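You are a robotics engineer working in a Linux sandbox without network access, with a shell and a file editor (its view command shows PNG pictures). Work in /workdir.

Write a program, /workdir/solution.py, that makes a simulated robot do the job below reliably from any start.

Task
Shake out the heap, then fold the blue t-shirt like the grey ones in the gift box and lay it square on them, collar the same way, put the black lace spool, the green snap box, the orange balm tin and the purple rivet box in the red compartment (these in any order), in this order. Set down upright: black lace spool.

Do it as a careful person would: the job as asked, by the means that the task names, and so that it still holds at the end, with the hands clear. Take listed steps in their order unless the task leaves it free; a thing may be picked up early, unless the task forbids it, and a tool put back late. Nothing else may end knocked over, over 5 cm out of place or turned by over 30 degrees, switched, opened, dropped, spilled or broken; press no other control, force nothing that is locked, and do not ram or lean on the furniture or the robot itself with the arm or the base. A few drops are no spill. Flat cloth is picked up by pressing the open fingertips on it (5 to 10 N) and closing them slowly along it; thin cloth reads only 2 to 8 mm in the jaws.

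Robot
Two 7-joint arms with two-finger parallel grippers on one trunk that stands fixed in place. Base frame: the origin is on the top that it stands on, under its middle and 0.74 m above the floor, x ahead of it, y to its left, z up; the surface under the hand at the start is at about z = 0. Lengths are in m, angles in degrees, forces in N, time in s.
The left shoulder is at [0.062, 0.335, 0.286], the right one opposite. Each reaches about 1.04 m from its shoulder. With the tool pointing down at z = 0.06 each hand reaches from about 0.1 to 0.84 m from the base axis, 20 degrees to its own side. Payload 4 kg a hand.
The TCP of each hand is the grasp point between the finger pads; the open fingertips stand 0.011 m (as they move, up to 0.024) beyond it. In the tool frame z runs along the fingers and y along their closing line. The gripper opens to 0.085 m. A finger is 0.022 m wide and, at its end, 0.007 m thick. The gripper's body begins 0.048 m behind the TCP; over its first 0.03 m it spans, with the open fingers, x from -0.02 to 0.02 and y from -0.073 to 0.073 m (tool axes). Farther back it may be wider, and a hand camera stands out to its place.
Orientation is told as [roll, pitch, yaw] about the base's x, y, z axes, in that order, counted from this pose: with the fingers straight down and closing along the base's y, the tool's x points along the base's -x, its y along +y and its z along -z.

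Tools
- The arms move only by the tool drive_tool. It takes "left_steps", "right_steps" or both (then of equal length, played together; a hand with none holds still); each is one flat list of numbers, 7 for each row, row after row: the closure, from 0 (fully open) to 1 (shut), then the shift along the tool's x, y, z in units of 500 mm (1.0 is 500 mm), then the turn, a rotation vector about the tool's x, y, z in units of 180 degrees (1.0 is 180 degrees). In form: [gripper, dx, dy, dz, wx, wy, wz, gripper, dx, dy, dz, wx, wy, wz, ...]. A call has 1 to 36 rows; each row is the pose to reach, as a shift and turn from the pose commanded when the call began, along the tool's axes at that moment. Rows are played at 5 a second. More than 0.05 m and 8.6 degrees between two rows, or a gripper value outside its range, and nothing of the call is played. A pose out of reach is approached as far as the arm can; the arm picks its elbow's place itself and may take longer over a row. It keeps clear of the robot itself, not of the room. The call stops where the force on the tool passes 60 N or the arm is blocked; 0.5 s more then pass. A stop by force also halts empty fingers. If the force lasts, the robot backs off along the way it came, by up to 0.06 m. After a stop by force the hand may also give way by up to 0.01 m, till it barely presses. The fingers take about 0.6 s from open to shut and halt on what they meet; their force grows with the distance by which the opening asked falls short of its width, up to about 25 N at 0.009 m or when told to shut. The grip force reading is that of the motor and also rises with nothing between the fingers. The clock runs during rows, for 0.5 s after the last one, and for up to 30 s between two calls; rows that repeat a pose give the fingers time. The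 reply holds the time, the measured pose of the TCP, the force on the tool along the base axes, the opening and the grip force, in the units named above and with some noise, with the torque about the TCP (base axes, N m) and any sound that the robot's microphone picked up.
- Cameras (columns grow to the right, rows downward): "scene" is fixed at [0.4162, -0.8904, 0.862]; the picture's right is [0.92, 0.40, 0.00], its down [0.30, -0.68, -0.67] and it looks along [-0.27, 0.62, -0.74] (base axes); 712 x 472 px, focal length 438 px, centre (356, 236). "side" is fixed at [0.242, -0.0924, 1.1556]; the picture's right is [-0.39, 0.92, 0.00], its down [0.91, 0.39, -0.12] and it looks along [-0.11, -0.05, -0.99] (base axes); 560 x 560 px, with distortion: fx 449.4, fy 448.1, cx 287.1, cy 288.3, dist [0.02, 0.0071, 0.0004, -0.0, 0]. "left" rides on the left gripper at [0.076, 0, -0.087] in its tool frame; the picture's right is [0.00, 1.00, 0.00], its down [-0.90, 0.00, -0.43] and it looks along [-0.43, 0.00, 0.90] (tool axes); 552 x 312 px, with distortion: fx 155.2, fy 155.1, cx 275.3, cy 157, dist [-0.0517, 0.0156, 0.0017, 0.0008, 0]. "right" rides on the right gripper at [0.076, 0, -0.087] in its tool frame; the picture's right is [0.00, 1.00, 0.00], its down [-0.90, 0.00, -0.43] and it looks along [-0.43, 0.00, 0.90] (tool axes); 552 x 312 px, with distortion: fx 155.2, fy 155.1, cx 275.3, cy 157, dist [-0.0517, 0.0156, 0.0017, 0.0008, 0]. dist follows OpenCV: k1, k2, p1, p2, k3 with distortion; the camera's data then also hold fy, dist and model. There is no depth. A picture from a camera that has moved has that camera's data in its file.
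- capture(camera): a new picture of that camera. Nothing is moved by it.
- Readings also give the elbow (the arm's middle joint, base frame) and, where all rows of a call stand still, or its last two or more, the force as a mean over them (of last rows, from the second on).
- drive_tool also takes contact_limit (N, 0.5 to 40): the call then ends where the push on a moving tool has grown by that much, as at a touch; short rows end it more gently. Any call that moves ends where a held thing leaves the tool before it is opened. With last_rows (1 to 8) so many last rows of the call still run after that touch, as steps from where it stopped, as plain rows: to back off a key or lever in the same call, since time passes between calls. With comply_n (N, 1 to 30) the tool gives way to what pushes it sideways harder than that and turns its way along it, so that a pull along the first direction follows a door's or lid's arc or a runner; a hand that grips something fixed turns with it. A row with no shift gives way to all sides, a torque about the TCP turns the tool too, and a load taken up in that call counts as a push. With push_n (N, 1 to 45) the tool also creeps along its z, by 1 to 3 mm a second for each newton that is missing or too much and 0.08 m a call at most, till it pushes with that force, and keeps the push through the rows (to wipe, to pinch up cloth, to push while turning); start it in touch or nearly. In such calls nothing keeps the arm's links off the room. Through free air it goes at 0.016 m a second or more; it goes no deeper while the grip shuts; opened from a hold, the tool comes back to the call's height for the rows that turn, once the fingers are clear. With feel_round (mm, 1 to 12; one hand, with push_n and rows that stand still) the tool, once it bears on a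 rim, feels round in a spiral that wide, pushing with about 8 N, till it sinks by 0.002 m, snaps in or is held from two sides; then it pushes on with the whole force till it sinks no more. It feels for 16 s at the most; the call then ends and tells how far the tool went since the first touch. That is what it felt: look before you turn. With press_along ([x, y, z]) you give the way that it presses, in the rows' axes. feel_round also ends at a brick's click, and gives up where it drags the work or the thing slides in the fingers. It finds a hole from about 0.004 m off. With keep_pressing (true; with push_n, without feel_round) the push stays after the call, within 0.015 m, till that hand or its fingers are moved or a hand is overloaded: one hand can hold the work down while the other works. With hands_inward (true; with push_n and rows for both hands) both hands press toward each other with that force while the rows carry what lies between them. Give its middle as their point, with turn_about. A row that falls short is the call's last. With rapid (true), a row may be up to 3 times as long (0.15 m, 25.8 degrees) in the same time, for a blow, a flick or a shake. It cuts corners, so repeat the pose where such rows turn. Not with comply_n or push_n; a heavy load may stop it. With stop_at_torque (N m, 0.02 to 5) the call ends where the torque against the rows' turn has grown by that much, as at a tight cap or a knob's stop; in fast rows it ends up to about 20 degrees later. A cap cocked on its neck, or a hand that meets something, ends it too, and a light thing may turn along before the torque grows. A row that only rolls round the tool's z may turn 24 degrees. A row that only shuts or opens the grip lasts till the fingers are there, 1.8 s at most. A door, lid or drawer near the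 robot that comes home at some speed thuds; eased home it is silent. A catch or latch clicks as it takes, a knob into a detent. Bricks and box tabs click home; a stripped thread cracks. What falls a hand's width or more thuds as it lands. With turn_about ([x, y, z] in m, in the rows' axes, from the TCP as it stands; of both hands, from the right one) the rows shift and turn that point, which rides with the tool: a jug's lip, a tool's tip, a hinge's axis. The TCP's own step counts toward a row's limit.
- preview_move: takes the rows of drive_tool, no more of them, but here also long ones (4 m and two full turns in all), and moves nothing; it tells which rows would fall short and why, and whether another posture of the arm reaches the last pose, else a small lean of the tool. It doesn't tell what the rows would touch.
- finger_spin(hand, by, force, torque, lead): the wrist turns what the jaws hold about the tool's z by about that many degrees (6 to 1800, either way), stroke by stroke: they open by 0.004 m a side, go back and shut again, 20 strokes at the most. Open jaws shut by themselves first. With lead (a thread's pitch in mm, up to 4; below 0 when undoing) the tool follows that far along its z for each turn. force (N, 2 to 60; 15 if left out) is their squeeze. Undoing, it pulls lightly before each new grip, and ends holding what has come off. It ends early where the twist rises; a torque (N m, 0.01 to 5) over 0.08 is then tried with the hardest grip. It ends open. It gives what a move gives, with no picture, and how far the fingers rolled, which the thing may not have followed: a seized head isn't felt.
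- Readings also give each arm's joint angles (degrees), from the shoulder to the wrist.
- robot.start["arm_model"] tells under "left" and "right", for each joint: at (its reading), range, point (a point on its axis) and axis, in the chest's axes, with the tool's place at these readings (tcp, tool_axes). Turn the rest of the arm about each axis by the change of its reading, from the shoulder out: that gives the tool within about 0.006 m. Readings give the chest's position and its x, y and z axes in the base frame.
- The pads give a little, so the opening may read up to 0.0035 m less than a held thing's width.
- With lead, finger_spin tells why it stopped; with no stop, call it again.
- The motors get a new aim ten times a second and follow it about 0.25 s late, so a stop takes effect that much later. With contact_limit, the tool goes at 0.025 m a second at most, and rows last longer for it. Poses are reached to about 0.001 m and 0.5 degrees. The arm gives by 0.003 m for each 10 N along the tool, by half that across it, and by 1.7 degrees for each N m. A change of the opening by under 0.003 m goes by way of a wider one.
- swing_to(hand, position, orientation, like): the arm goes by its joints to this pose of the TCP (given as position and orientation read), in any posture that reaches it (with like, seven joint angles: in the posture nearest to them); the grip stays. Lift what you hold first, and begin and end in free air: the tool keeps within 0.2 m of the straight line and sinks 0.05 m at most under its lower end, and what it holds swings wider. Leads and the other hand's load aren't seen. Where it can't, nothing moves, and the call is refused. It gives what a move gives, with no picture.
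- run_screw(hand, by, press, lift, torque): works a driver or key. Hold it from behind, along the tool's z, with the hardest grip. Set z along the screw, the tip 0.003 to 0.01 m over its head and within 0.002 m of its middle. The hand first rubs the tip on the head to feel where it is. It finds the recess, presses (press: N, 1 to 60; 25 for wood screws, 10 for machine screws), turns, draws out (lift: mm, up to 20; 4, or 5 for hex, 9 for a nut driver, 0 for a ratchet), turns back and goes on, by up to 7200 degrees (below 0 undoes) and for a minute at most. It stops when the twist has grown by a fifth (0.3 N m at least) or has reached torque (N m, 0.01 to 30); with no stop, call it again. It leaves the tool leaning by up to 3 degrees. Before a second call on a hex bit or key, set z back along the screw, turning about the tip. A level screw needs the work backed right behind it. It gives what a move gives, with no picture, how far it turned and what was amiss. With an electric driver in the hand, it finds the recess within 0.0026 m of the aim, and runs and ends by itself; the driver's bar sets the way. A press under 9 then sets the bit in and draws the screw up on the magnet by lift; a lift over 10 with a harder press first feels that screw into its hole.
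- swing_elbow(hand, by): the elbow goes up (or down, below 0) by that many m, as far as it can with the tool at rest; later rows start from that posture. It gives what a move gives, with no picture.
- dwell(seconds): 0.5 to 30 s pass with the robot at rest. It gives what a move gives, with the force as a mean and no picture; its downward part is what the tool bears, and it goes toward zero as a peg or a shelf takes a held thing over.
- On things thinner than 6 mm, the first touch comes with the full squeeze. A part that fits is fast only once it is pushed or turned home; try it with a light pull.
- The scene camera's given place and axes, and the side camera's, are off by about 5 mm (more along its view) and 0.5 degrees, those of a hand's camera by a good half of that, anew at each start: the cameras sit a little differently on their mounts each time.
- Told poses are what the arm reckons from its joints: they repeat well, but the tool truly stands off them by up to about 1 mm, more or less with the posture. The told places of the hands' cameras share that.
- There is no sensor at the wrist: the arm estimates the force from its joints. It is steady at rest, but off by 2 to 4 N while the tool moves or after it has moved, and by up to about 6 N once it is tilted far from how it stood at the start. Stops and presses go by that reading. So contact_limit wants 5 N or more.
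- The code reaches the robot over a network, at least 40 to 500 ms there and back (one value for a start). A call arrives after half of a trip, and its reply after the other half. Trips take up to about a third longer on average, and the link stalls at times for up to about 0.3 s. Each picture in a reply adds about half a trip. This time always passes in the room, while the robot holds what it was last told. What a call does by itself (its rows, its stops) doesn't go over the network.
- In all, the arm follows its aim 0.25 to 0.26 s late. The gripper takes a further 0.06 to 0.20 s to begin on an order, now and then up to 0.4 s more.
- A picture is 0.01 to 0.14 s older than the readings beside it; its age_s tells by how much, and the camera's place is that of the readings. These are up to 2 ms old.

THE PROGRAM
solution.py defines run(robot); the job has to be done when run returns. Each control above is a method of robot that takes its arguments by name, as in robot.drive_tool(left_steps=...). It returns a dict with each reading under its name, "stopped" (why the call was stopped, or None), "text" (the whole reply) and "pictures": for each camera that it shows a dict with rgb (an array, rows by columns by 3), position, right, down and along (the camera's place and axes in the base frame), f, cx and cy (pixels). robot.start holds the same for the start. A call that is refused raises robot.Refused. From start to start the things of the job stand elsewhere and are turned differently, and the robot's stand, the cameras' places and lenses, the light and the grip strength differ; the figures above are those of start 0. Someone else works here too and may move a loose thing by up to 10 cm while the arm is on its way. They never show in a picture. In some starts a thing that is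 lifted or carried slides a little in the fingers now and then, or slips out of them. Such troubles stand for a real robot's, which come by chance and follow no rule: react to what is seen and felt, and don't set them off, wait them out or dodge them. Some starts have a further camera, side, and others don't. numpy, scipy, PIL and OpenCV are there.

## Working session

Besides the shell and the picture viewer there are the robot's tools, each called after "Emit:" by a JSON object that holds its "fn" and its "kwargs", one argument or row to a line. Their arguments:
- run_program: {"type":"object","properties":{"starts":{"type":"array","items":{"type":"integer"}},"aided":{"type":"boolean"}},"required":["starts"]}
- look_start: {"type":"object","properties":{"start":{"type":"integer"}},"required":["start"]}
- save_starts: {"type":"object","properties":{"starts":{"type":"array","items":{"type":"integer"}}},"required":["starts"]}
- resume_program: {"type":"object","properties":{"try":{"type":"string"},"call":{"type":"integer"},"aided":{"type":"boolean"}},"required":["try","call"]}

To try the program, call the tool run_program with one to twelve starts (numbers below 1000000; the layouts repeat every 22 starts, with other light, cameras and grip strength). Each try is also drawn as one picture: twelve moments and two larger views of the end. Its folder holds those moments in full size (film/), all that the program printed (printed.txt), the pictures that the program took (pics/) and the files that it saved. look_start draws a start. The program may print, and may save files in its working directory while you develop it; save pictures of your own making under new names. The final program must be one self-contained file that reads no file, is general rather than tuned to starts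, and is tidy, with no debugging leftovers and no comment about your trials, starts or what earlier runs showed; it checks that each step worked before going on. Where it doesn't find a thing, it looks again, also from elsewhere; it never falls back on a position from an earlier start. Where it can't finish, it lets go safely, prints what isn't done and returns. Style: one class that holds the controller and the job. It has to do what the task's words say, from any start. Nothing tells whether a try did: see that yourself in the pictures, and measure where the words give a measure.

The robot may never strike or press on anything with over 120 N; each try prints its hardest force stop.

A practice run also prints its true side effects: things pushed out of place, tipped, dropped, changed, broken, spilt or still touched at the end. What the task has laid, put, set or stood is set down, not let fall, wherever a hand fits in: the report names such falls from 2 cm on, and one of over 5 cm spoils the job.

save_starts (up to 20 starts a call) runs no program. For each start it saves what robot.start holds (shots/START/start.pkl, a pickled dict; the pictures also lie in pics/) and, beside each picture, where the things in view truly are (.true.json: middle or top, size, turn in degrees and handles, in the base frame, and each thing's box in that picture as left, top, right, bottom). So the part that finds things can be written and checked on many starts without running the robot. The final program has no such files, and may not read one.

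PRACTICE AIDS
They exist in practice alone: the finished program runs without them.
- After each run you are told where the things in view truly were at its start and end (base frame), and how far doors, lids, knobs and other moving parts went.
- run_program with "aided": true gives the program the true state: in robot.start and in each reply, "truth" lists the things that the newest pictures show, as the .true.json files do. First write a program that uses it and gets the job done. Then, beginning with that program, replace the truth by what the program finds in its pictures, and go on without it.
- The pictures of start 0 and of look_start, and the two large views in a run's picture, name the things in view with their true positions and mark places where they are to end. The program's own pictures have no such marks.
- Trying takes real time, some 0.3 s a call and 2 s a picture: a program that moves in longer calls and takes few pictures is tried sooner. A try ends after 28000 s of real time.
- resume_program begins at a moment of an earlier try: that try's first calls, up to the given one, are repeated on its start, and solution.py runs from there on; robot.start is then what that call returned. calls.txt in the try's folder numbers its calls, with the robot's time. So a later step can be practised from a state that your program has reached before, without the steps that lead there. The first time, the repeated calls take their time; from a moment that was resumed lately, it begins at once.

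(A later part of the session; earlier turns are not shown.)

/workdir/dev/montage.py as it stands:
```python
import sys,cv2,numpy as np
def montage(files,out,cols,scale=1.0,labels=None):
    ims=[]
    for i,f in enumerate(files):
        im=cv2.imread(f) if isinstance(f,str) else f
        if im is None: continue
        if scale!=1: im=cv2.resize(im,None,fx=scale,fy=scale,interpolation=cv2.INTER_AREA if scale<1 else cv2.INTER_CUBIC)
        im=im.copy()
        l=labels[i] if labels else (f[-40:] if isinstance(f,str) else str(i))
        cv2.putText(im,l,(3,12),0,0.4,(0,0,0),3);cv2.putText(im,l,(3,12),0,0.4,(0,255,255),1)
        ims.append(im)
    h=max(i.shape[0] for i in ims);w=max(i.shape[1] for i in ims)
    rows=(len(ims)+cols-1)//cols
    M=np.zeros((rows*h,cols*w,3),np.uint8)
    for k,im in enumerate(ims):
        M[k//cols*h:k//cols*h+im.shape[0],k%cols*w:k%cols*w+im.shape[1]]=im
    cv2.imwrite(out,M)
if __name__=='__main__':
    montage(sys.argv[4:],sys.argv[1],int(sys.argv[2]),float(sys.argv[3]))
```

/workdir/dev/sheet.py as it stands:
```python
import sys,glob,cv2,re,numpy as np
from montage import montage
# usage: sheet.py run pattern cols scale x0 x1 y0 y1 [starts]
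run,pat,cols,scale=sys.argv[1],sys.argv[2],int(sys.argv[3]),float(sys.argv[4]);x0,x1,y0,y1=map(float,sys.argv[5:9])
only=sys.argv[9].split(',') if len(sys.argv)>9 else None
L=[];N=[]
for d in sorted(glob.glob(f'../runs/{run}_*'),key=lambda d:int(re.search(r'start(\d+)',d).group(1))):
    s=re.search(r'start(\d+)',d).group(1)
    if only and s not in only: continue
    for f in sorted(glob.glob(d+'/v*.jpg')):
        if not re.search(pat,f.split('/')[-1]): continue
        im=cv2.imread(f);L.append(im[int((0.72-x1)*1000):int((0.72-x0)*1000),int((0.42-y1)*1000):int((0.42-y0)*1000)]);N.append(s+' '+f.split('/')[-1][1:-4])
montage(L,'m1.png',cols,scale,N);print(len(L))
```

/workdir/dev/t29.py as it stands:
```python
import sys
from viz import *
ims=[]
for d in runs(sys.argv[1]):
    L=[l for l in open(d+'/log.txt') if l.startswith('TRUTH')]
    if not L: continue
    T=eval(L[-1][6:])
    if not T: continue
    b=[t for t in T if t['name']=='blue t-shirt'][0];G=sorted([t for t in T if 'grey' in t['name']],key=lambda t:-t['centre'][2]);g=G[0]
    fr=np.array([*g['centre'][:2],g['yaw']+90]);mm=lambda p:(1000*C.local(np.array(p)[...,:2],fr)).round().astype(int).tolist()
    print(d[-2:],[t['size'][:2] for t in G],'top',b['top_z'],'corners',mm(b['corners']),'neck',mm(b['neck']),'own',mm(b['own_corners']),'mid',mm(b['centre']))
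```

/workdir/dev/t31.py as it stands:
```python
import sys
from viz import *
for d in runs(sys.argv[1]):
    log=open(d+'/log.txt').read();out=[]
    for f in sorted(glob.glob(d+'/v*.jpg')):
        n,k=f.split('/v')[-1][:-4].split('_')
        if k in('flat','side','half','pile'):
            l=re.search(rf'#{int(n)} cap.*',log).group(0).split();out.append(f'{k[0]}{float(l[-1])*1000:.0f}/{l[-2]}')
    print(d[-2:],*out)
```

Emit:
{"fn": "run_program", "kwargs": {
  "starts": [34,35,36,37,38,39,40,41,42,43,44,45],
  "aided": true
}}

```text
start 34: the program ran to its end; ended at 580 s after 248 calls; force stops 0; side effects: none; picture: runs/010_start34/film.png
truly, at the start (base frame, m): blue t-shirt middle [0.141, -0.161, 0.03], its own corners (two of the hem, then the upper outer ends) [[0.063, -0.143, 0.002], [0.131, -0.19, 0.005], [0.133, -0.247, 0.001], [0.083, -0.074, 0.001]], the middle of its top edge [0.24, -0.181, 0.009], 18% lying open; black lace spool middle [0.055, 0.185, 0.029], turned -90.0 degrees; red compartment top [0.319, -0.537, 0.004], turned -78.0 degrees; green snap box middle [0.127, 0.185, 0.022], turned -90.0 degrees; orange balm tin middle [0.199, 0.185, 0.021], turned -90.0 degrees; purple rivet box middle [0.271, 0.185, 0.022], turned -90.0 degrees
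truly, at the end (base frame, m): blue t-shirt middle [0.136, -0.57, 0.06], its own corners (two of the hem, then the upper outer ends) [[0.212, -0.498, 0.053], [0.234, -0.639, 0.052], [0.186, -0.538, 0.054], [0.17, -0.516, 0.053]], the middle of its top edge [0.266, -0.551, 0.041], 29% lying open; black lace spool middle [0.305, -0.448, 0.029], turned -79.0 degrees; red compartment top [0.32, -0.534, 0.004], turned -78.0 degrees; green snap box middle [0.317, -0.508, 0.022], turned -78.0 degrees; orange balm tin middle [0.333, -0.557, 0.021], turned -77.0 degrees; purple rivet box middle [0.339, -0.614, 0.022], turned -78.0 degrees; folded grey t-shirt middle [0.14, -0.572, 0.035], turned -78.0 degrees; folded grey t-shirt middle [0.145, -0.565, 0.014], turned -78.0 degrees; cream gift box middle [0.178, -0.565, 0.015], turned -78.0 degrees

start 35: the program ran to its end; ended at 1085 s after 438 calls; force stops 1, the hardest at 60 N; side effects: none; picture: runs/010_start35/film.png
truly, at the start (base frame, m): blue t-shirt middle [0.153, -0.164, 0.03], its own corners (two of the hem, then the upper outer ends) [[0.2, -0.229, 0.002], [0.18, -0.149, 0.005], [0.217, -0.106, 0.001], [0.139, -0.268, 0.001]], the middle of its top edge [0.093, -0.083, 0.009], 17% lying open; black lace spool middle [0.055, 0.185, 0.029], turned -90.0 degrees; red compartment top [0.303, -0.572, 0.004], turned -95.0 degrees; green snap box middle [0.127, 0.185, 0.022], turned -90.0 degrees; orange balm tin middle [0.199, 0.185, 0.021], turned -90.0 degrees; purple rivet box middle [0.271, 0.185, 0.022], turned -90.0 degrees; gift tray middle [0.163, 0.185, 0.007], turned -90.0 degrees
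truly, at the end (base frame, m): blue t-shirt middle [0.111, -0.553, 0.059], its own corners (two of the hem, then the upper outer ends) [[0.22, -0.465, 0.047], [0.179, -0.65, 0.058], [0.159, -0.606, 0.057], [0.168, -0.568, 0.057]], the middle of its top edge [0.238, -0.557, 0.042], 30% lying open; black lace spool middle [0.31, -0.487, 0.029], turned -95.0 degrees; red compartment top [0.3, -0.572, 0.004], turned -95.0 degrees; green snap box middle [0.305, -0.543, 0.022], turned -95.0 degrees; orange balm tin middle [0.303, -0.6, 0.021], turned -95.0 degrees; purple rivet box middle [0.295, -0.66, 0.022], turned -94.0 degrees; folded grey t-shirt middle [0.116, -0.556, 0.035], turned -94.0 degrees; folded grey t-shirt middle [0.117, -0.559, 0.014], turned -95.0 degrees; cream gift box middle [0.155, -0.56, 0.015], turned -95.0 degrees

start 36: the program ran to its end; ended at 1079 s after 455 calls; force stops 0; side effects: none; picture: runs/010_start36/film.png
truly, at the start (base frame, m): blue t-shirt middle [0.148, -0.167, 0.03], its own corners (two of the hem, then the upper outer ends) [[0.127, -0.244, 0.002], [0.177, -0.178, 0.005], [0.234, -0.179, 0.001], [0.059, -0.221, 0.001]], the middle of its top edge [0.173, -0.069, 0.009], 18% lying open; black lace spool middle [0.055, 0.185, 0.029], turned -90.0 degrees; red compartment top [0.271, -0.599, 0.004], turned -103.0 degrees; green snap box middle [0.127, 0.185, 0.022], turned -90.0 degrees; orange balm tin middle [0.199, 0.185, 0.021], turned -90.0 degrees; purple rivet box middle [0.271, 0.185, 0.022], turned -90.0 degrees
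truly, at the end (base frame, m): blue t-shirt middle [0.102, -0.546, 0.058], its own corners (two of the hem, then the upper outer ends) [[0.241, -0.472, 0.048], [0.168, -0.669, 0.047], [0.143, -0.512, 0.062], [0.123, -0.59, 0.05]], the middle of its top edge [0.22, -0.57, 0.042], 30% lying open; black lace spool middle [0.295, -0.511, 0.029], turned -104.0 degrees; red compartment top [0.275, -0.598, 0.004], turned -104.0 degrees; green snap box middle [0.284, -0.565, 0.022], turned -104.0 degrees; orange balm tin middle [0.273, -0.622, 0.021], turned -104.0 degrees; purple rivet box middle [0.255, -0.677, 0.022], turned -104.0 degrees; folded grey t-shirt middle [0.098, -0.553, 0.035], turned -103.0 degrees; folded grey t-shirt middle [0.099, -0.559, 0.014], turned -104.0 degrees; cream gift box middle [0.134, -0.563, 0.015], turned -104.0 degrees

start 37: the program ran to its end; ended at 638 s after 249 calls; force stops 0; side effects: none; picture: runs/010_start37/film.png
truly, at the start (base frame, m): blue t-shirt middle [0.154, -0.157, 0.03], its own corners (two of the hem, then the upper outer ends) [[0.232, -0.14, 0.002], [0.15, -0.126, 0.005], [0.125, -0.075, 0.001], [0.244, -0.21, 0.001]], the middle of its top edge [0.055, -0.18, 0.009], 17% lying open; black lace spool middle [0.055, 0.185, 0.029], turned -90.0 degrees; red compartment top [0.32, -0.61, 0.004], turned -96.0 degrees; green snap box middle [0.127, 0.185, 0.022], turned -90.0 degrees; orange balm tin middle [0.199, 0.185, 0.021], turned -90.0 degrees; purple rivet box middle [0.271, 0.185, 0.022], turned -90.0 degrees
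truly, at the end (base frame, m): blue t-shirt middle [0.126, -0.59, 0.06], its own corners (two of the hem, then the upper outer ends) [[0.239, -0.494, 0.068], [0.199, -0.644, 0.063], [0.162, -0.549, 0.071], [0.138, -0.641, 0.07]], the middle of its top edge [0.252, -0.608, 0.044], 27% lying open; black lace spool middle [0.316, -0.524, 0.029], turned -96.0 degrees; red compartment top [0.313, -0.611, 0.004], turned -96.0 degrees; green snap box middle [0.313, -0.58, 0.022], turned -96.0 degrees; orange balm tin middle [0.311, -0.638, 0.021], turned -96.0 degrees; purple rivet box middle [0.298, -0.693, 0.022], turned -96.0 degrees; folded grey t-shirt middle [0.13, -0.59, 0.035], turned -96.0 degrees; folded grey t-shirt middle [0.132, -0.595, 0.014], turned -96.0 degrees; cream gift box middle [0.169, -0.595, 0.015], turned -96.0 degrees

start 38: the program ran to its end; ended at 1330 s after 480 calls; force stops 0; side effects: none; picture: runs/010_start38/film.png
truly, at the start (base frame, m): blue t-shirt middle [0.155, -0.158, 0.03], its own corners (two of the hem, then the upper outer ends) [[0.235, -0.165, 0.002], [0.16, -0.128, 0.005], [0.151, -0.072, 0.001], [0.225, -0.236, 0.001]], the middle of its top edge [0.054, -0.152, 0.009], 17% lying open; black lace spool middle [0.055, 0.185, 0.029], turned -90.0 degrees; red compartment top [0.311, -0.576, 0.004], turned -84.0 degrees; green snap box middle [0.127, 0.185, 0.022], turned -90.0 degrees; orange balm tin middle [0.199, 0.185, 0.021], turned -90.0 degrees; purple rivet box middle [0.271, 0.185, 0.022], turned -90.0 degrees
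truly, at the end (base frame, m): blue t-shirt middle [0.106, -0.593, 0.06], its own corners (two of the hem, then the upper outer ends) [[0.199, -0.517, 0.048], [0.202, -0.659, 0.05], [0.141, -0.546, 0.072], [0.153, -0.62, 0.056]], the middle of its top edge [0.234, -0.6, 0.047], 28% lying open; black lace spool middle [0.298, -0.491, 0.029], turned -84.0 degrees; red compartment top [0.303, -0.575, 0.004], turned -84.0 degrees; green snap box middle [0.302, -0.549, 0.022], turned -84.0 degrees; orange balm tin middle [0.311, -0.603, 0.021], turned -84.0 degrees; purple rivet box middle [0.308, -0.66, 0.022], turned -84.0 degrees; folded grey t-shirt middle [0.12, -0.592, 0.035], turned -84.0 degrees; folded grey t-shirt middle [0.125, -0.587, 0.014], turned -85.0 degrees; cream gift box middle [0.159, -0.589, 0.015], turned -84.0 degrees

start 39: the program ran to its end; ended at 650 s after 291 calls; force stops 0; side effects: none; picture: runs/010_start39/film.png
truly, at the start (base frame, m): blue t-shirt middle [0.154, -0.163, 0.03], its own corners (two of the hem, then the upper outer ends) [[0.209, -0.221, 0.002], [0.178, -0.145, 0.005], [0.209, -0.096, 0.001], [0.155, -0.268, 0.001]], the middle of its top edge [0.083, -0.091, 0.009], 18% lying open; black lace spool middle [0.055, 0.185, 0.029], turned -90.0 degrees; red compartment top [0.324, -0.594, 0.004], turned -101.0 degrees; green snap box middle [0.127, 0.185, 0.022], turned -90.0 degrees; orange balm tin middle [0.199, 0.185, 0.021], turned -90.0 degrees; purple rivet box middle [0.271, 0.185, 0.022], turned -90.0 degrees; gift tray middle [0.163, 0.185, 0.007], turned -90.0 degrees; cream gift box middle [0.182, -0.566, 0.015], turned -101.0 degrees
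truly, at the end (base frame, m): blue t-shirt middle [0.122, -0.552, 0.058], its own corners (two of the hem, then the upper outer ends) [[0.247, -0.487, 0.055], [0.221, -0.628, 0.047], [0.162, -0.52, 0.066], [0.184, -0.508, 0.052]], the middle of its top edge [0.247, -0.598, 0.047], 29% lying open; black lace spool middle [0.334, -0.51, 0.029], turned 179.0 degrees; red compartment top [0.318, -0.593, 0.004], turned -102.0 degrees; green snap box middle [0.324, -0.567, 0.022], turned -103.0 degrees; orange balm tin middle [0.311, -0.623, 0.021], turned -107.0 degrees; purple rivet box middle [0.298, -0.679, 0.022], turned -101.0 degrees; folded grey t-shirt middle [0.138, -0.555, 0.035], turned -101.0 degrees; folded grey t-shirt middle [0.14, -0.563, 0.014], turned -102.0 degrees; cream gift box middle [0.176, -0.564, 0.015], turned -102.0 degrees

start 40: the program ran to its end; ended at 491 s after 231 calls; force stops 0; side effects: none; picture: runs/010_start40/film.png
truly, at the start (base frame, m): blue t-shirt middle [0.141, -0.16, 0.03], its own corners (two of the hem, then the upper outer ends) [[0.066, -0.132, 0.002], [0.128, -0.187, 0.005], [0.121, -0.244, 0.001], [0.095, -0.066, 0.001]], the middle of its top edge [0.237, -0.194, 0.009], 18% lying open; black lace spool middle [0.055, 0.185, 0.029], turned -90.0 degrees; red compartment top [0.275, -0.539, 0.004], turned -85.0 degrees; green snap box middle [0.127, 0.185, 0.022], turned -90.0 degrees; orange balm tin middle [0.199, 0.185, 0.021], turned -90.0 degrees; purple rivet box middle [0.271, 0.185, 0.022], turned -90.0 degrees; gift tray middle [0.163, 0.185, 0.007], turned -90.0 degrees
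truly, at the end (base frame, m): blue t-shirt middle [0.088, -0.552, 0.062], its own corners (two of the hem, then the upper outer ends) [[0.17, -0.499, 0.053], [0.162, -0.605, 0.058], [0.14, -0.548, 0.055], [0.149, -0.502, 0.066]], the middle of its top edge [0.224, -0.537, 0.031], 27% lying open; black lace spool middle [0.271, -0.452, 0.029], turned -84.0 degrees; red compartment top [0.275, -0.539, 0.004], turned -84.0 degrees; green snap box middle [0.277, -0.509, 0.022], turned -83.0 degrees; orange balm tin middle [0.281, -0.566, 0.021], turned -84.0 degrees; purple rivet box middle [0.288, -0.621, 0.022], turned -82.0 degrees; folded grey t-shirt middle [0.092, -0.558, 0.035], turned -84.0 degrees; folded grey t-shirt middle [0.097, -0.552, 0.014], turned -84.0 degrees; cream gift box middle [0.131, -0.555, 0.015], turned -84.0 degrees

start 41: the program ran to its end; ended at 624 s after 274 calls; force stops 0; side effects: none; picture: runs/010_start41/film.png
truly, at the start (base frame, m): blue t-shirt middle [0.148, -0.167, 0.03], its own corners (two of the hem, then the upper outer ends) [[0.128, -0.244, 0.002], [0.177, -0.178, 0.005], [0.234, -0.179, 0.001], [0.059, -0.222, 0.001]], the middle of its top edge [0.173, -0.069, 0.009], 18% lying open; black lace spool middle [0.055, 0.185, 0.029], turned -90.0 degrees; red compartment top [0.268, -0.56, 0.004], turned -91.0 degrees; green snap box middle [0.127, 0.185, 0.022], turned -90.0 degrees; orange balm tin middle [0.199, 0.185, 0.021], turned -90.0 degrees; purple rivet box middle [0.271, 0.185, 0.022], turned -90.0 degrees; gift tray middle [0.163, 0.185, 0.007], turned -90.0 degrees
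truly, at the end (base frame, m): blue t-shirt middle [0.077, -0.558, 0.06], its own corners (two of the hem, then the upper outer ends) [[0.194, -0.463, 0.076], [0.16, -0.615, 0.054], [0.123, -0.52, 0.058], [0.099, -0.615, 0.069]], the middle of its top edge [0.202, -0.57, 0.047], 28% lying open; black lace spool middle [0.273, -0.471, 0.029], turned -90.0 degrees; red compartment top [0.269, -0.558, 0.004], turned -91.0 degrees; green snap box middle [0.274, -0.531, 0.022], turned -91.0 degrees; orange balm tin middle [0.271, -0.585, 0.023], turned -174.0 degrees; purple rivet box middle [0.268, -0.64, 0.022], turned -91.0 degrees; folded grey t-shirt middle [0.085, -0.554, 0.035], turned -91.0 degrees; folded grey t-shirt middle [0.087, -0.554, 0.014], turned -91.0 degrees; cream gift box middle [0.124, -0.556, 0.015], turned -91.0 degrees

start 42: the program ran to its end; ended at 1031 s after 442 calls; force stops 0; side effects: none; picture: runs/010_start42/film.png
truly, at the start (base frame, m): blue t-shirt middle [0.143, -0.164, 0.03], its own corners (two of the hem, then the upper outer ends) [[0.068, -0.192, 0.002], [0.15, -0.194, 0.005], [0.183, -0.241, 0.001], [0.046, -0.124, 0.001]], the middle of its top edge [0.237, -0.127, 0.009], 18% lying open; black lace spool middle [0.055, 0.185, 0.029], turned -90.0 degrees; red compartment top [0.311, -0.604, 0.004], turned -104.0 degrees; green snap box middle [0.127, 0.185, 0.022], turned -90.0 degrees; orange balm tin middle [0.199, 0.185, 0.021], turned -90.0 degrees; purple rivet box middle [0.271, 0.185, 0.022], turned -90.0 degrees
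truly, at the end (base frame, m): blue t-shirt middle [0.123, -0.558, 0.06], its own corners (two of the hem, then the upper outer ends) [[0.266, -0.479, 0.037], [0.203, -0.682, 0.064], [0.175, -0.556, 0.077], [0.135, -0.589, 0.054]], the middle of its top edge [0.231, -0.588, 0.047], 28% lying open; black lace spool middle [0.33, -0.522, 0.029], turned -103.0 degrees; red compartment top [0.308, -0.604, 0.004], turned -104.0 degrees; green snap box middle [0.317, -0.578, 0.022], turned -103.0 degrees; orange balm tin middle [0.302, -0.632, 0.021], turned -104.0 degrees; purple rivet box middle [0.288, -0.687, 0.022], turned -103.0 degrees; folded grey t-shirt middle [0.129, -0.559, 0.035], turned -103.0 degrees; folded grey t-shirt middle [0.131, -0.565, 0.014], turned -104.0 degrees; cream gift box middle [0.167, -0.57, 0.015], turned -104.0 degrees

start 43: the program ran to its end; ended at 615 s after 260 calls; force stops 0; side effects: none; picture: runs/010_start43/film.png
truly, at the start (base frame, m): blue t-shirt middle [0.143, -0.165, 0.03], its own corners (two of the hem, then the upper outer ends) [[0.071, -0.199, 0.002], [0.153, -0.193, 0.005], [0.189, -0.238, 0.001], [0.043, -0.133, 0.001]], the middle of its top edge [0.234, -0.12, 0.009], 18% lying open; black lace spool middle [0.055, 0.185, 0.029], turned -90.0 degrees; red compartment top [0.282, -0.582, 0.004], turned -86.0 degrees; green snap box middle [0.127, 0.185, 0.022], turned -90.0 degrees; orange balm tin middle [0.199, 0.185, 0.021], turned -90.0 degrees; purple rivet box middle [0.271, 0.185, 0.022], turned -90.0 degrees; gift tray middle [0.163, 0.185, 0.007], turned -90.0 degrees
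truly, at the end (base frame, m): blue t-shirt middle [0.096, -0.597, 0.059], its own corners (two of the hem, then the upper outer ends) [[0.192, -0.494, 0.054], [0.176, -0.644, 0.055], [0.154, -0.547, 0.065], [0.133, -0.645, 0.066]], the middle of its top edge [0.222, -0.596, 0.035], 29% lying open; black lace spool middle [0.275, -0.497, 0.029], turned -85.0 degrees; red compartment top [0.278, -0.582, 0.004], turned -86.0 degrees; green snap box middle [0.278, -0.554, 0.022], turned -85.0 degrees; orange balm tin middle [0.285, -0.609, 0.021], turned -85.0 degrees; purple rivet box middle [0.284, -0.666, 0.022], turned -85.0 degrees; folded grey t-shirt middle [0.095, -0.595, 0.035], turned -85.0 degrees; folded grey t-shirt middle [0.1, -0.59, 0.014], turned -86.0 degrees; cream gift box middle [0.134, -0.593, 0.015], turned -86.0 degrees

start 44: the program ran to its end; ended at 830 s after 312 calls; force stops 0; side effects: none; picture: runs/010_start44/film.png
truly, at the start (base frame, m): blue t-shirt middle [0.143, -0.165, 0.03], its own corners (two of the hem, then the upper outer ends) [[0.069, -0.196, 0.002], [0.152, -0.194, 0.005], [0.186, -0.239, 0.001], [0.045, -0.128, 0.001]], the middle of its top edge [0.235, -0.123, 0.009], 18% lying open; black lace spool middle [0.055, 0.185, 0.029], turned -90.0 degrees; red compartment top [0.273, -0.534, 0.004], turned -76.0 degrees; green snap box middle [0.127, 0.185, 0.022], turned -90.0 degrees; orange balm tin middle [0.199, 0.185, 0.021], turned -90.0 degrees; purple rivet box middle [0.271, 0.185, 0.022], turned -90.0 degrees; gift tray middle [0.163, 0.185, 0.007], turned -90.0 degrees
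truly, at the end (base frame, m): blue t-shirt middle [0.084, -0.582, 0.06], its own corners (two of the hem, then the upper outer ends) [[0.156, -0.435, 0.052], [0.148, -0.648, 0.063], [0.158, -0.591, 0.072], [0.119, -0.597, 0.056]], the middle of its top edge [0.213, -0.544, 0.037], 30% lying open; black lace spool middle [0.248, -0.453, 0.029], turned -76.0 degrees; red compartment top [0.266, -0.535, 0.004], turned -76.0 degrees; green snap box middle [0.26, -0.511, 0.022], turned -76.0 degrees; orange balm tin middle [0.269, -0.567, 0.021], turned -77.0 degrees; purple rivet box middle [0.285, -0.621, 0.022], turned -76.0 degrees; folded grey t-shirt middle [0.087, -0.578, 0.035], turned -76.0 degrees; folded grey t-shirt middle [0.091, -0.571, 0.014], turned -77.0 degrees; cream gift box middle [0.125, -0.57, 0.015], turned -76.0 degrees

start 45: the program ran to its end; ended at 644 s after 270 calls; force stops 0; side effects: none; picture: runs/010_start45/film.png
truly, at the start (base frame, m): blue t-shirt middle [0.154, -0.157, 0.03], its own corners (two of the hem, then the upper outer ends) [[0.233, -0.145, 0.002], [0.152, -0.127, 0.005], [0.13, -0.074, 0.001], [0.24, -0.216, 0.001]], the middle of its top edge [0.054, -0.174, 0.009], 17% lying open; black lace spool middle [0.055, 0.185, 0.029], turned -90.0 degrees; red compartment top [0.318, -0.587, 0.004], turned -89.0 degrees; green snap box middle [0.127, 0.185, 0.022], turned -90.0 degrees; orange balm tin middle [0.199, 0.185, 0.021], turned -90.0 degrees; purple rivet box middle [0.271, 0.185, 0.022], turned -90.0 degrees
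truly, at the end (base frame, m): blue t-shirt middle [0.131, -0.577, 0.059], its own corners (two of the hem, then the upper outer ends) [[0.239, -0.474, 0.042], [0.219, -0.67, 0.053], [0.161, -0.534, 0.068], [0.149, -0.614, 0.052]], the middle of its top edge [0.258, -0.572, 0.036], 29% lying open; black lace spool middle [0.32, -0.498, 0.029], turned -92.0 degrees; red compartment top [0.315, -0.587, 0.004], turned -90.0 degrees; green snap box middle [0.319, -0.555, 0.022], turned -90.0 degrees; orange balm tin middle [0.319, -0.611, 0.021], turned -90.0 degrees; purple rivet box middle [0.317, -0.669, 0.022], turned -90.0 degrees; folded grey t-shirt middle [0.131, -0.585, 0.035], turned -90.0 degrees; folded grey t-shirt middle [0.133, -0.584, 0.014], turned -91.0 degrees; cream gift box middle [0.17, -0.586, 0.015], turned -90.0 degrees
```

```bash
cd /workdir/dev; cp core.py core_v5.py; cp job.py job_v5.py; cat > sm.sh <<'E'
for d in $(ls -d ../runs/$1_* | sort -V); do echo "${d##*start}: $(grep -c '^STATE' $d/log.txt)st $(grep -hE '^(VARIANT|FOLDED|PILE|NEAT|NOT THERE|NO FOLD|REFUSED|TROUBLE|ERROR)' $d/log.txt | sed -E 's/FOLDED \[[^]]*\]/F/; s/VARIANT//' | tr -d ' ' | sed 's/0\././g' | tr '\n' ' ' | cut -c1-420)"; done
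E
sh sm.sh 010; python3 t31.py 010 | sed -E 's/\/0\.[0-9]+//g'; python3 sheet.py 010 pile 8 0.75 0.16 0.5 -0.72 -0.4
```

```text
34: 4st [.14,.16] F[.234,.209].006.369 PILE[.001,-.001]-2.0[.243,.219].01edges.009collar.002 NEAT.674 
35: 8st [.14,.16] F[.237,.213].005.304 PILE[-.008,.003]-1.5[.237,.218].007edges.012collar.023 NEAT.979 F[.237,.228].01.827 PILE[-.001,.002]1.5[.241,.228].006edges.014collar.001 NEAT.77 
36: 8st [.14,.145] F[.231,.2].006.423 PILE[.005,.013]2.5[.234,.215].009edges.022collar.027 NEAT1.133 F[.231,.201].005.325 PILE[.003,.003]-3.0[.232,.223].009edges.017collar.006 NEAT.715 
37: 3st [.14,.16] F[.233,.192].009.611 PILE[-.002,.002]1.5[.229,.197].009edges.008collar.004 NEAT.575 
38: 9st [.14,.16] F[.237,.207].005.312 PILE[-.008,.005]-1.5[.236,.232].01edges.019collar.034 NEAT1.413 F[.233,.205].003.173 PILE[-.006,.0]-2.0[.238,.21].011edges.011collar.014 NEAT.759 
39: 3st [.14,.145] F[.229,.216].004.309 PILE[-.008,.0]4.0[.239,.22].012edges.018collar.021 NEAT.885 
40: 3st [.14,.16] F[.24,.199].009.591 PILE[.001,.005]2.5[.255,.198].007edges.018collar.003 NEAT.752 
41: 4st [.14,.16] F[.234,.201].01.681 PILE[-.004,.002].0[.234,.213].008edges.005collar.009 NEAT.566 
42: 7st [.14,.145] F[.234,.23].006.932 PILE[-.005,.004].0[.241,.235].012edges.018collar.019 NEAT1.159 F[.219,.208].007.545 PILE[-.006,.0]-1.5[.222,.223].009edges.014collar.005 NEAT.669 
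43: 4st [.14,.16] F[.234,.202].008.521 PILE[.0,.0]-1.5[.239,.212].007edges.007collar.003 NEAT.482 
44: 8st [.14,.145] F[.234,.209].011.71 PILE[-.002,.001]4.5[.247,.217].007edges.018collar.02 NEAT.854 
45: 3st [.14,.145] F[.233,.206].005.32 PILE[.002,.008]1.5[.238,.211].01edges.014collar.0 NEAT.641 
34 f27 s37 s30 s42 h42 h41 p88
35 f27 s30 s28 s29 s39 h45 p83 f31 s37 s37 s37 h48 p85
36 f32 s35 s32 s27 s32 h42 p80 f32 s36 s30 s31 s28 h37 p81
37 f31 s31 s31 s33 s33 h45 p84
38 f22 s29 s24 s34 s41 h32 p85 f32 s35 s32 s34 s33 h41 p87
39 f22 s37 s30 s35 s37 h42 p83
40 f31 s34 s30 s43 h43 p87
41 f27 s40 s33 s33 s33 h47 p85
42 f30 s41 s31 s34 h42 p83 f33 s41 s43 s43 s46 h46 h50 p86
43 f29 s31 s29 s34 s30 h32 p83
44 f28 s41 s45 s44 s45 h44 p85
45 f27 s34 s27 s30 s32 h38 p81
16
```

View /workdir/dev/m1.png

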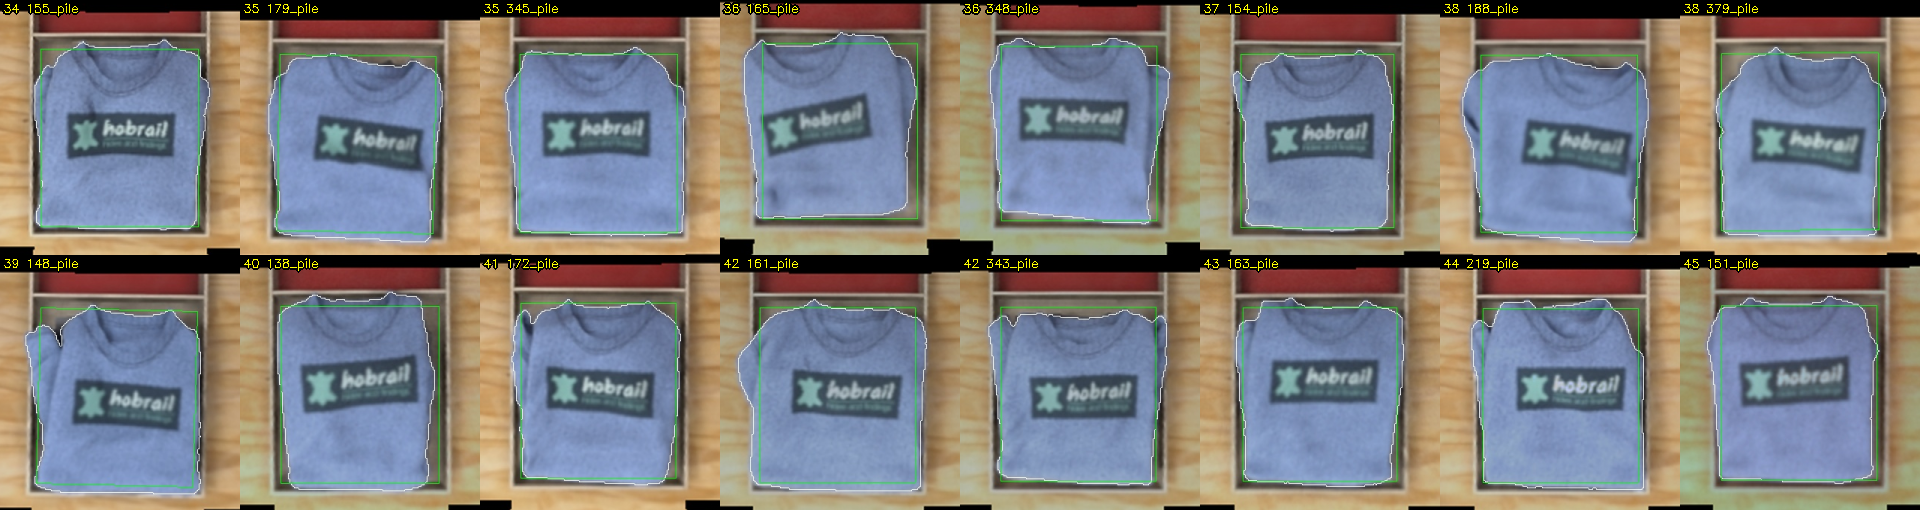

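```bash
cd /workdir/dev; python3 t29.py 010 | tr -d ' ' | sed 's/\[\[0.215.*\]\]top/ /'; python3 sheet.py 010 'side|half' 5 0.6 0.22 0.64 -0.42 0.12 34,37,39,41,43,45
```

```text
34 0.088corners[[-110,-97],[111,-106],[95,96],[-106,105]]neck[128,-6]own[[86,57],[78,-85],[52,24],[41,49]]mid[-3,3]
35 0.085corners[[73,-115],[121,96],[-112,102],[-113,-105]]neck[122,8]own[[97,98],[69,-89],[46,-47],[53,-8]]mid[-5,3]
36 0.081corners[[84,-121],[121,111],[-100,102],[-113,-89]]neck[123,11]own[[121,111],[94,-97],[35,50],[33,-30]]mid[2,8]
37 0.084corners[[123,-88],[88,119],[-105,93],[-108,-90]]neck[123,-5]own[[98,107],[74,-46],[28,44],[13,-50]]mid[-4,0]
38 0.086corners[[-117,-98],[106,-92],[113,71],[-112,99]]neck[113,-20]own[[86,66],[75,-75],[26,44],[30,-31]]mid[-14,0]
39 0.083corners[[92,-108],[90,119],[-109,103],[-124,-105]]neck[115,-21]own[[94,88],[95,-56],[17,39],[36,55]]mid[-16,0]
40 0.087corners[[-104,-93],[132,-83],[114,105],[-114,88]]neck[133,7]own[[84,51],[65,-54],[49,5],[63,50]]mid[-3,6]
41 0.085corners[[105,-90],[106,101],[-111,93],[-115,-88]]neck[117,-14]own[[107,93],[76,-60],[37,35],[15,-61]]mid[-8,-4]
42 0.086corners[[104,-112],[115,109],[-98,104],[-115,-94]]neck[106,-5]own[[115,109],[100,-103],[44,13],[13,-28]]mid[-6,0]
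43 0.083corners[[-111,-91],[110,-111],[133,76],[-103,94]]neck[126,-12]own[[105,92],[76,-56],[63,43],[33,-53]]mid[1,-2]
44 0.085corners[[-123,-108],[118,-84],[98,127],[-108,97]]neck[130,3]own[[102,122],[42,-83],[66,-30],[26,-26]]mid[-4,-3]
45 0.08corners[[-105,-94],[127,-82],[95,128],[-106,104]]neck[127,13]own[[108,111],[88,-85],[30,51],[18,-29]]mid[0,8]
30
```

View /workdir/dev/m1.png

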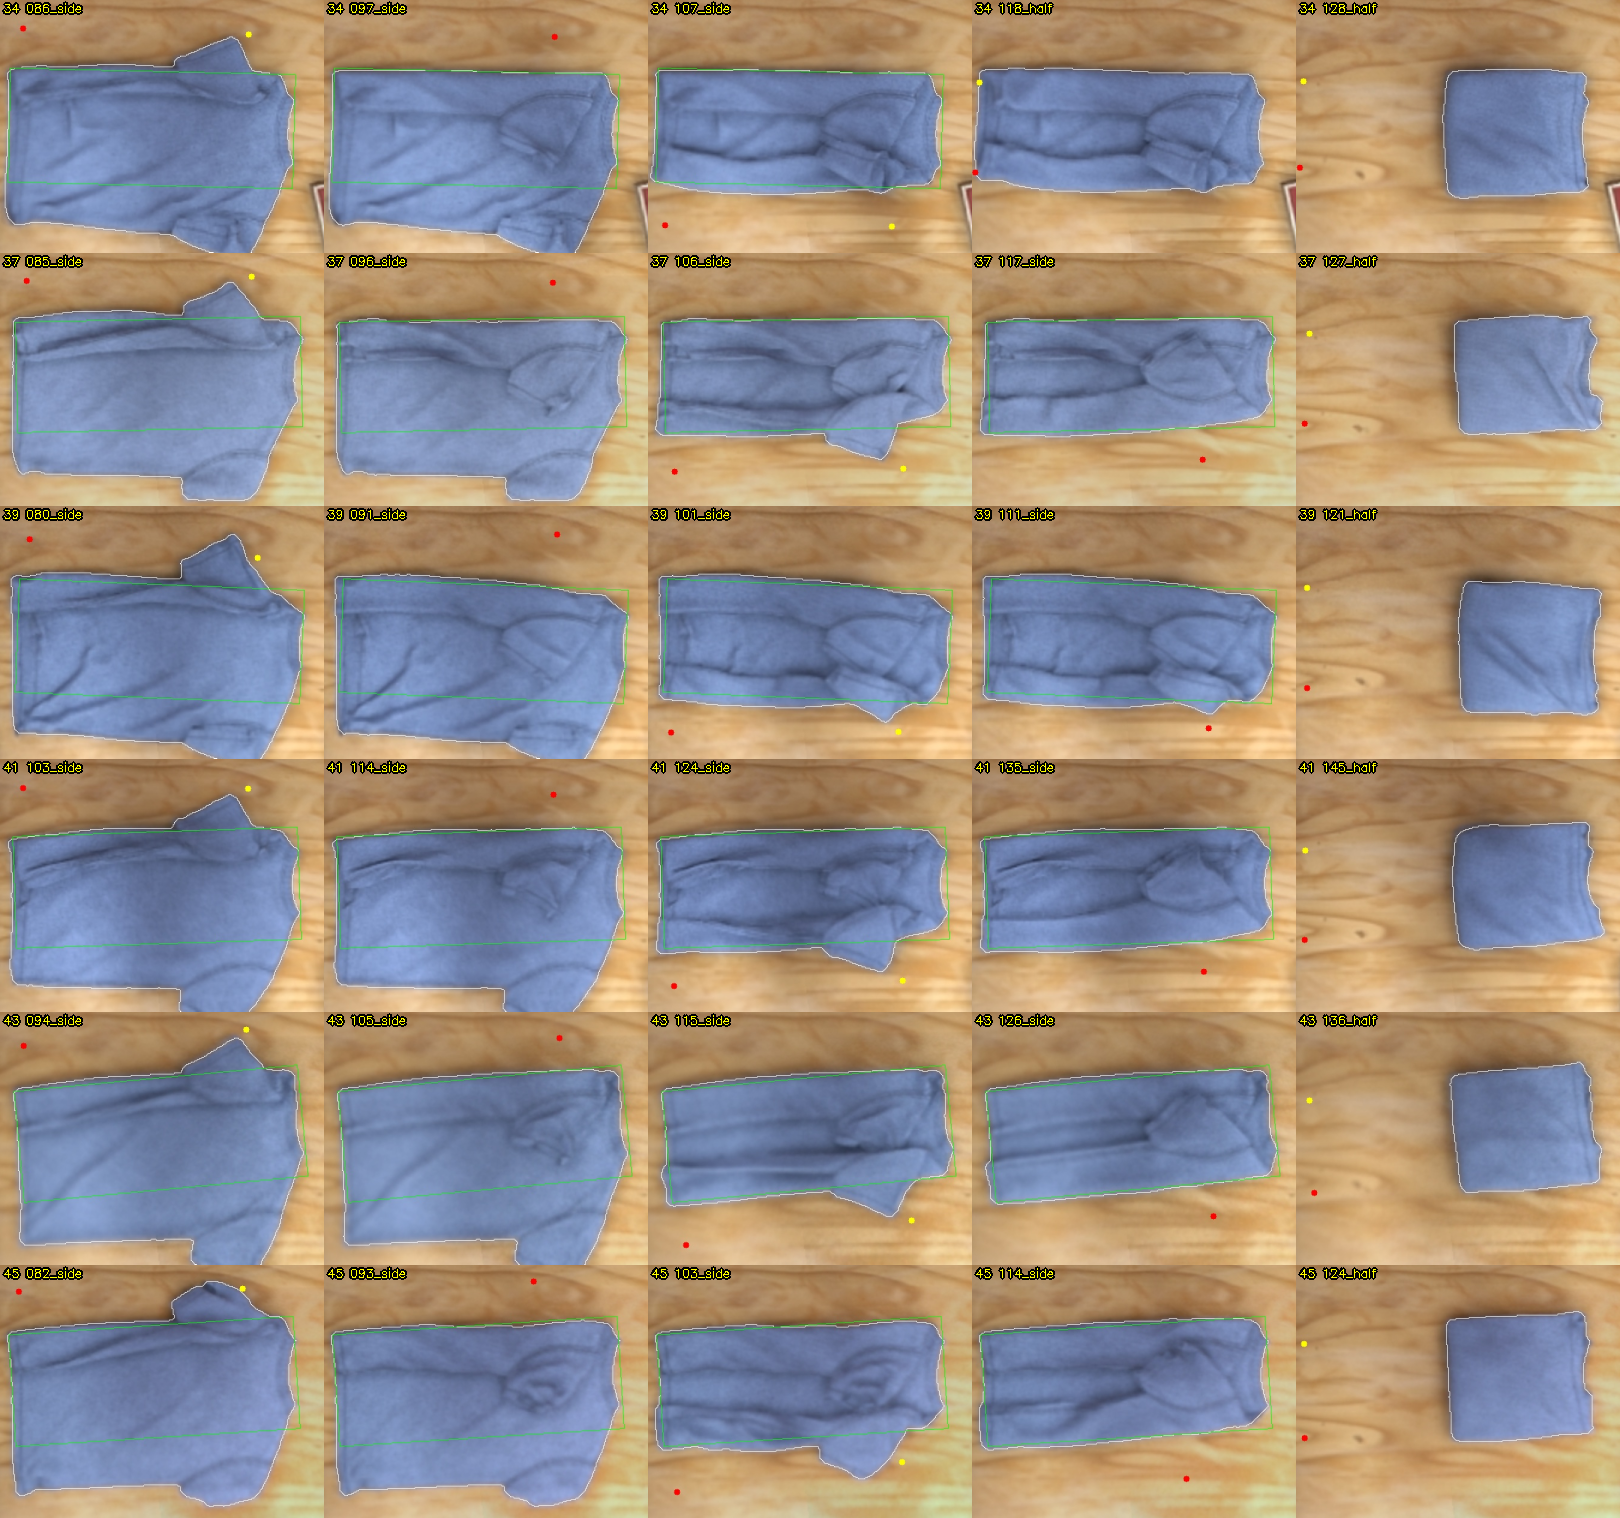

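```bash
cd /workdir/dev; ls; wc -l core.py job.py devtools.py e8.py; cat mk.sh; cat e8.py; cat devtools.py
```

```text
base.py
boxes.pkl
core.py
core_v1.py
core_v2.py
core_v3.py
core_v4.py
core_v5.py
devtools.py
e1.py
e2.py
e3.py
e4.py
e5.py
e6.py
e7.py
e8.py
ed.py
fake.py
geo.py
job.py
job_v1.py
job_v2.py
job_v3.py
job_v4.py
job_v5.py
kin.py
m1.png
m2.png
mk.sh
montage.py
p1.py
p2.py
p3.py
p4.py
p5.py
p6.py
sheet.py
sm.sh
stats.py
stops.py
t1.py
t10.py
t11.py
t12.py
t13.py
t14.py
t15.py
t16.py
t17.py
t18.py
t19.py
t2.py
t20.py
t21.py
t22.py
t23.py
t24.py
t25.py
t26.py
t27.py
t28.py
t29.py
t3.py
t30.py
t31.py
t32.py
t33.py
t34.py
t35.py
t36.py
t37.py
t4.py
t5.py
t6.py
t7.py
t8.py
t9.py
tmp
viz.py
  798 core.py
  683 job.py
   42 devtools.py
   11 e8.py
 1534 total
cd /workdir/dev; cat core.py job.py devtools.py $1 > ../solution.py; python3 -c "import ast;ast.parse(open('../solution.py').read())"; date

def run(robot):
    import traceback
    global BITE,NARROWER
    j=Dev(robot); j.attempts=10; j.limits=(0.9,3.0)
    k=int(abs(robot.start['left_position'][0]*1e4)+0.5)
    SHOULDER[1]=(0.145,0.16)[k%2]
    j.note('VARIANT',SHOULDER)
    try: j.work()
    except Exception: j.note('ERROR',traceback.format_exc())
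    j.look_from(j.box[:2]-(0.08,0),0.25); j.note('TRUTH',j.now.get('truth'))


import time, pickle
class Dev(Job):
    def __init__(self, robot):
        self.n = 0; self.t0 = time.time(); self.logf = open('log.txt', 'w'); self.k = 0; self.last_truth=None
        super().__init__(robot)
    def note(self, *a):
        print(*[np.round(x, 3).tolist() if isinstance(x, (np.ndarray, float, np.floating)) else x for x in a], file=self.logf, flush=True)
    def truth(self, name='blue t-shirt'):
        for t in self.now.get('truth') or []:
            if t['name'] == name: return t
    def call(self, name, **a):
        try:
            r = super().call(name, **a)
        except self.robot.Refused as e:
            self.note('REFUSED', name, str(e)); raise
        self.n += 1
        if name == 'capture':
            t = self.truth()
            self.note(f'#{self.n} cap', a['camera'], *( (t.get('own_corners'), t.get('neck'), t.get('lies_open'), t.get('top_z')) if t else ()))
        elif name != 'preview_move':
            s = ''
            for h in HANDS:
                if h + '_steps' in a or a.get('hand') == h:
                    m = self.measured(h)
                    s += f" | {h[0]} {np.round(m[:3],4).tolist()} {[round(v) for v in m[3:]]} F{r[h+'_wrist_force']} w{r[h+'_gripper_width']} g{r[h+'_grip_force']} q{[round(v) for v in r[h+'_joint angles']]}".replace(', ', ' ')
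            self.note(f"#{self.n} {name[:5]} t={r['time']:.1f}/{time.time()-self.t0:.0f}", s, ('STOP ' + r['stopped']) if r.get('stopped') else '')
            extra = [l for l in r['text'].split('\n') if l and not l.startswith(('time', 'left_', 'right_', 'chest', 'left joints allow', 'right joints allow', 'stopped in'))]
            if extra: self.note('   TEXT', *extra)
        return r
    def snap(self, *cams):
        for c in cams: self.call('capture', camera=c)
    def show(self, name, view, mask=None, points=(), lines=()):
        im = cv2.resize(np.clip(view[..., ::-1], 0, 255).astype(np.uint8), None, fx=2, fy=2, interpolation=cv2.INTER_CUBIC)
        px = lambda p: ((np.asarray(p)[..., :2] - MAP_ORIGIN) / CELL * 2 + 0.5)[..., ::-1].round().astype(np.int32)
        if mask is not None:
            cs, _ = cv2.findContours(cv2.resize(mask.astype(np.uint8), None, fx=2, fy=2, interpolation=cv2.INTER_NEAREST), cv2.RETR_LIST, cv2.CHAIN_APPROX_NONE)
            cv2.drawContours(im, cs, -1, (255, 255, 255), 1)
        for l in lines: cv2.polylines(im, [px(l)], True, (0, 255, 0), 1)
        for i, p in enumerate(points): cv2.circle(im, tuple(int(v) for v in px(p)), 5, [(0, 0, 255), (0, 255, 255), (255, 0, 255), (0, 255, 0)][i % 4], -1)
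        cv2.imwrite(f'v{self.n:03d}_{name}.jpg', im[::-1, ::-1])
```

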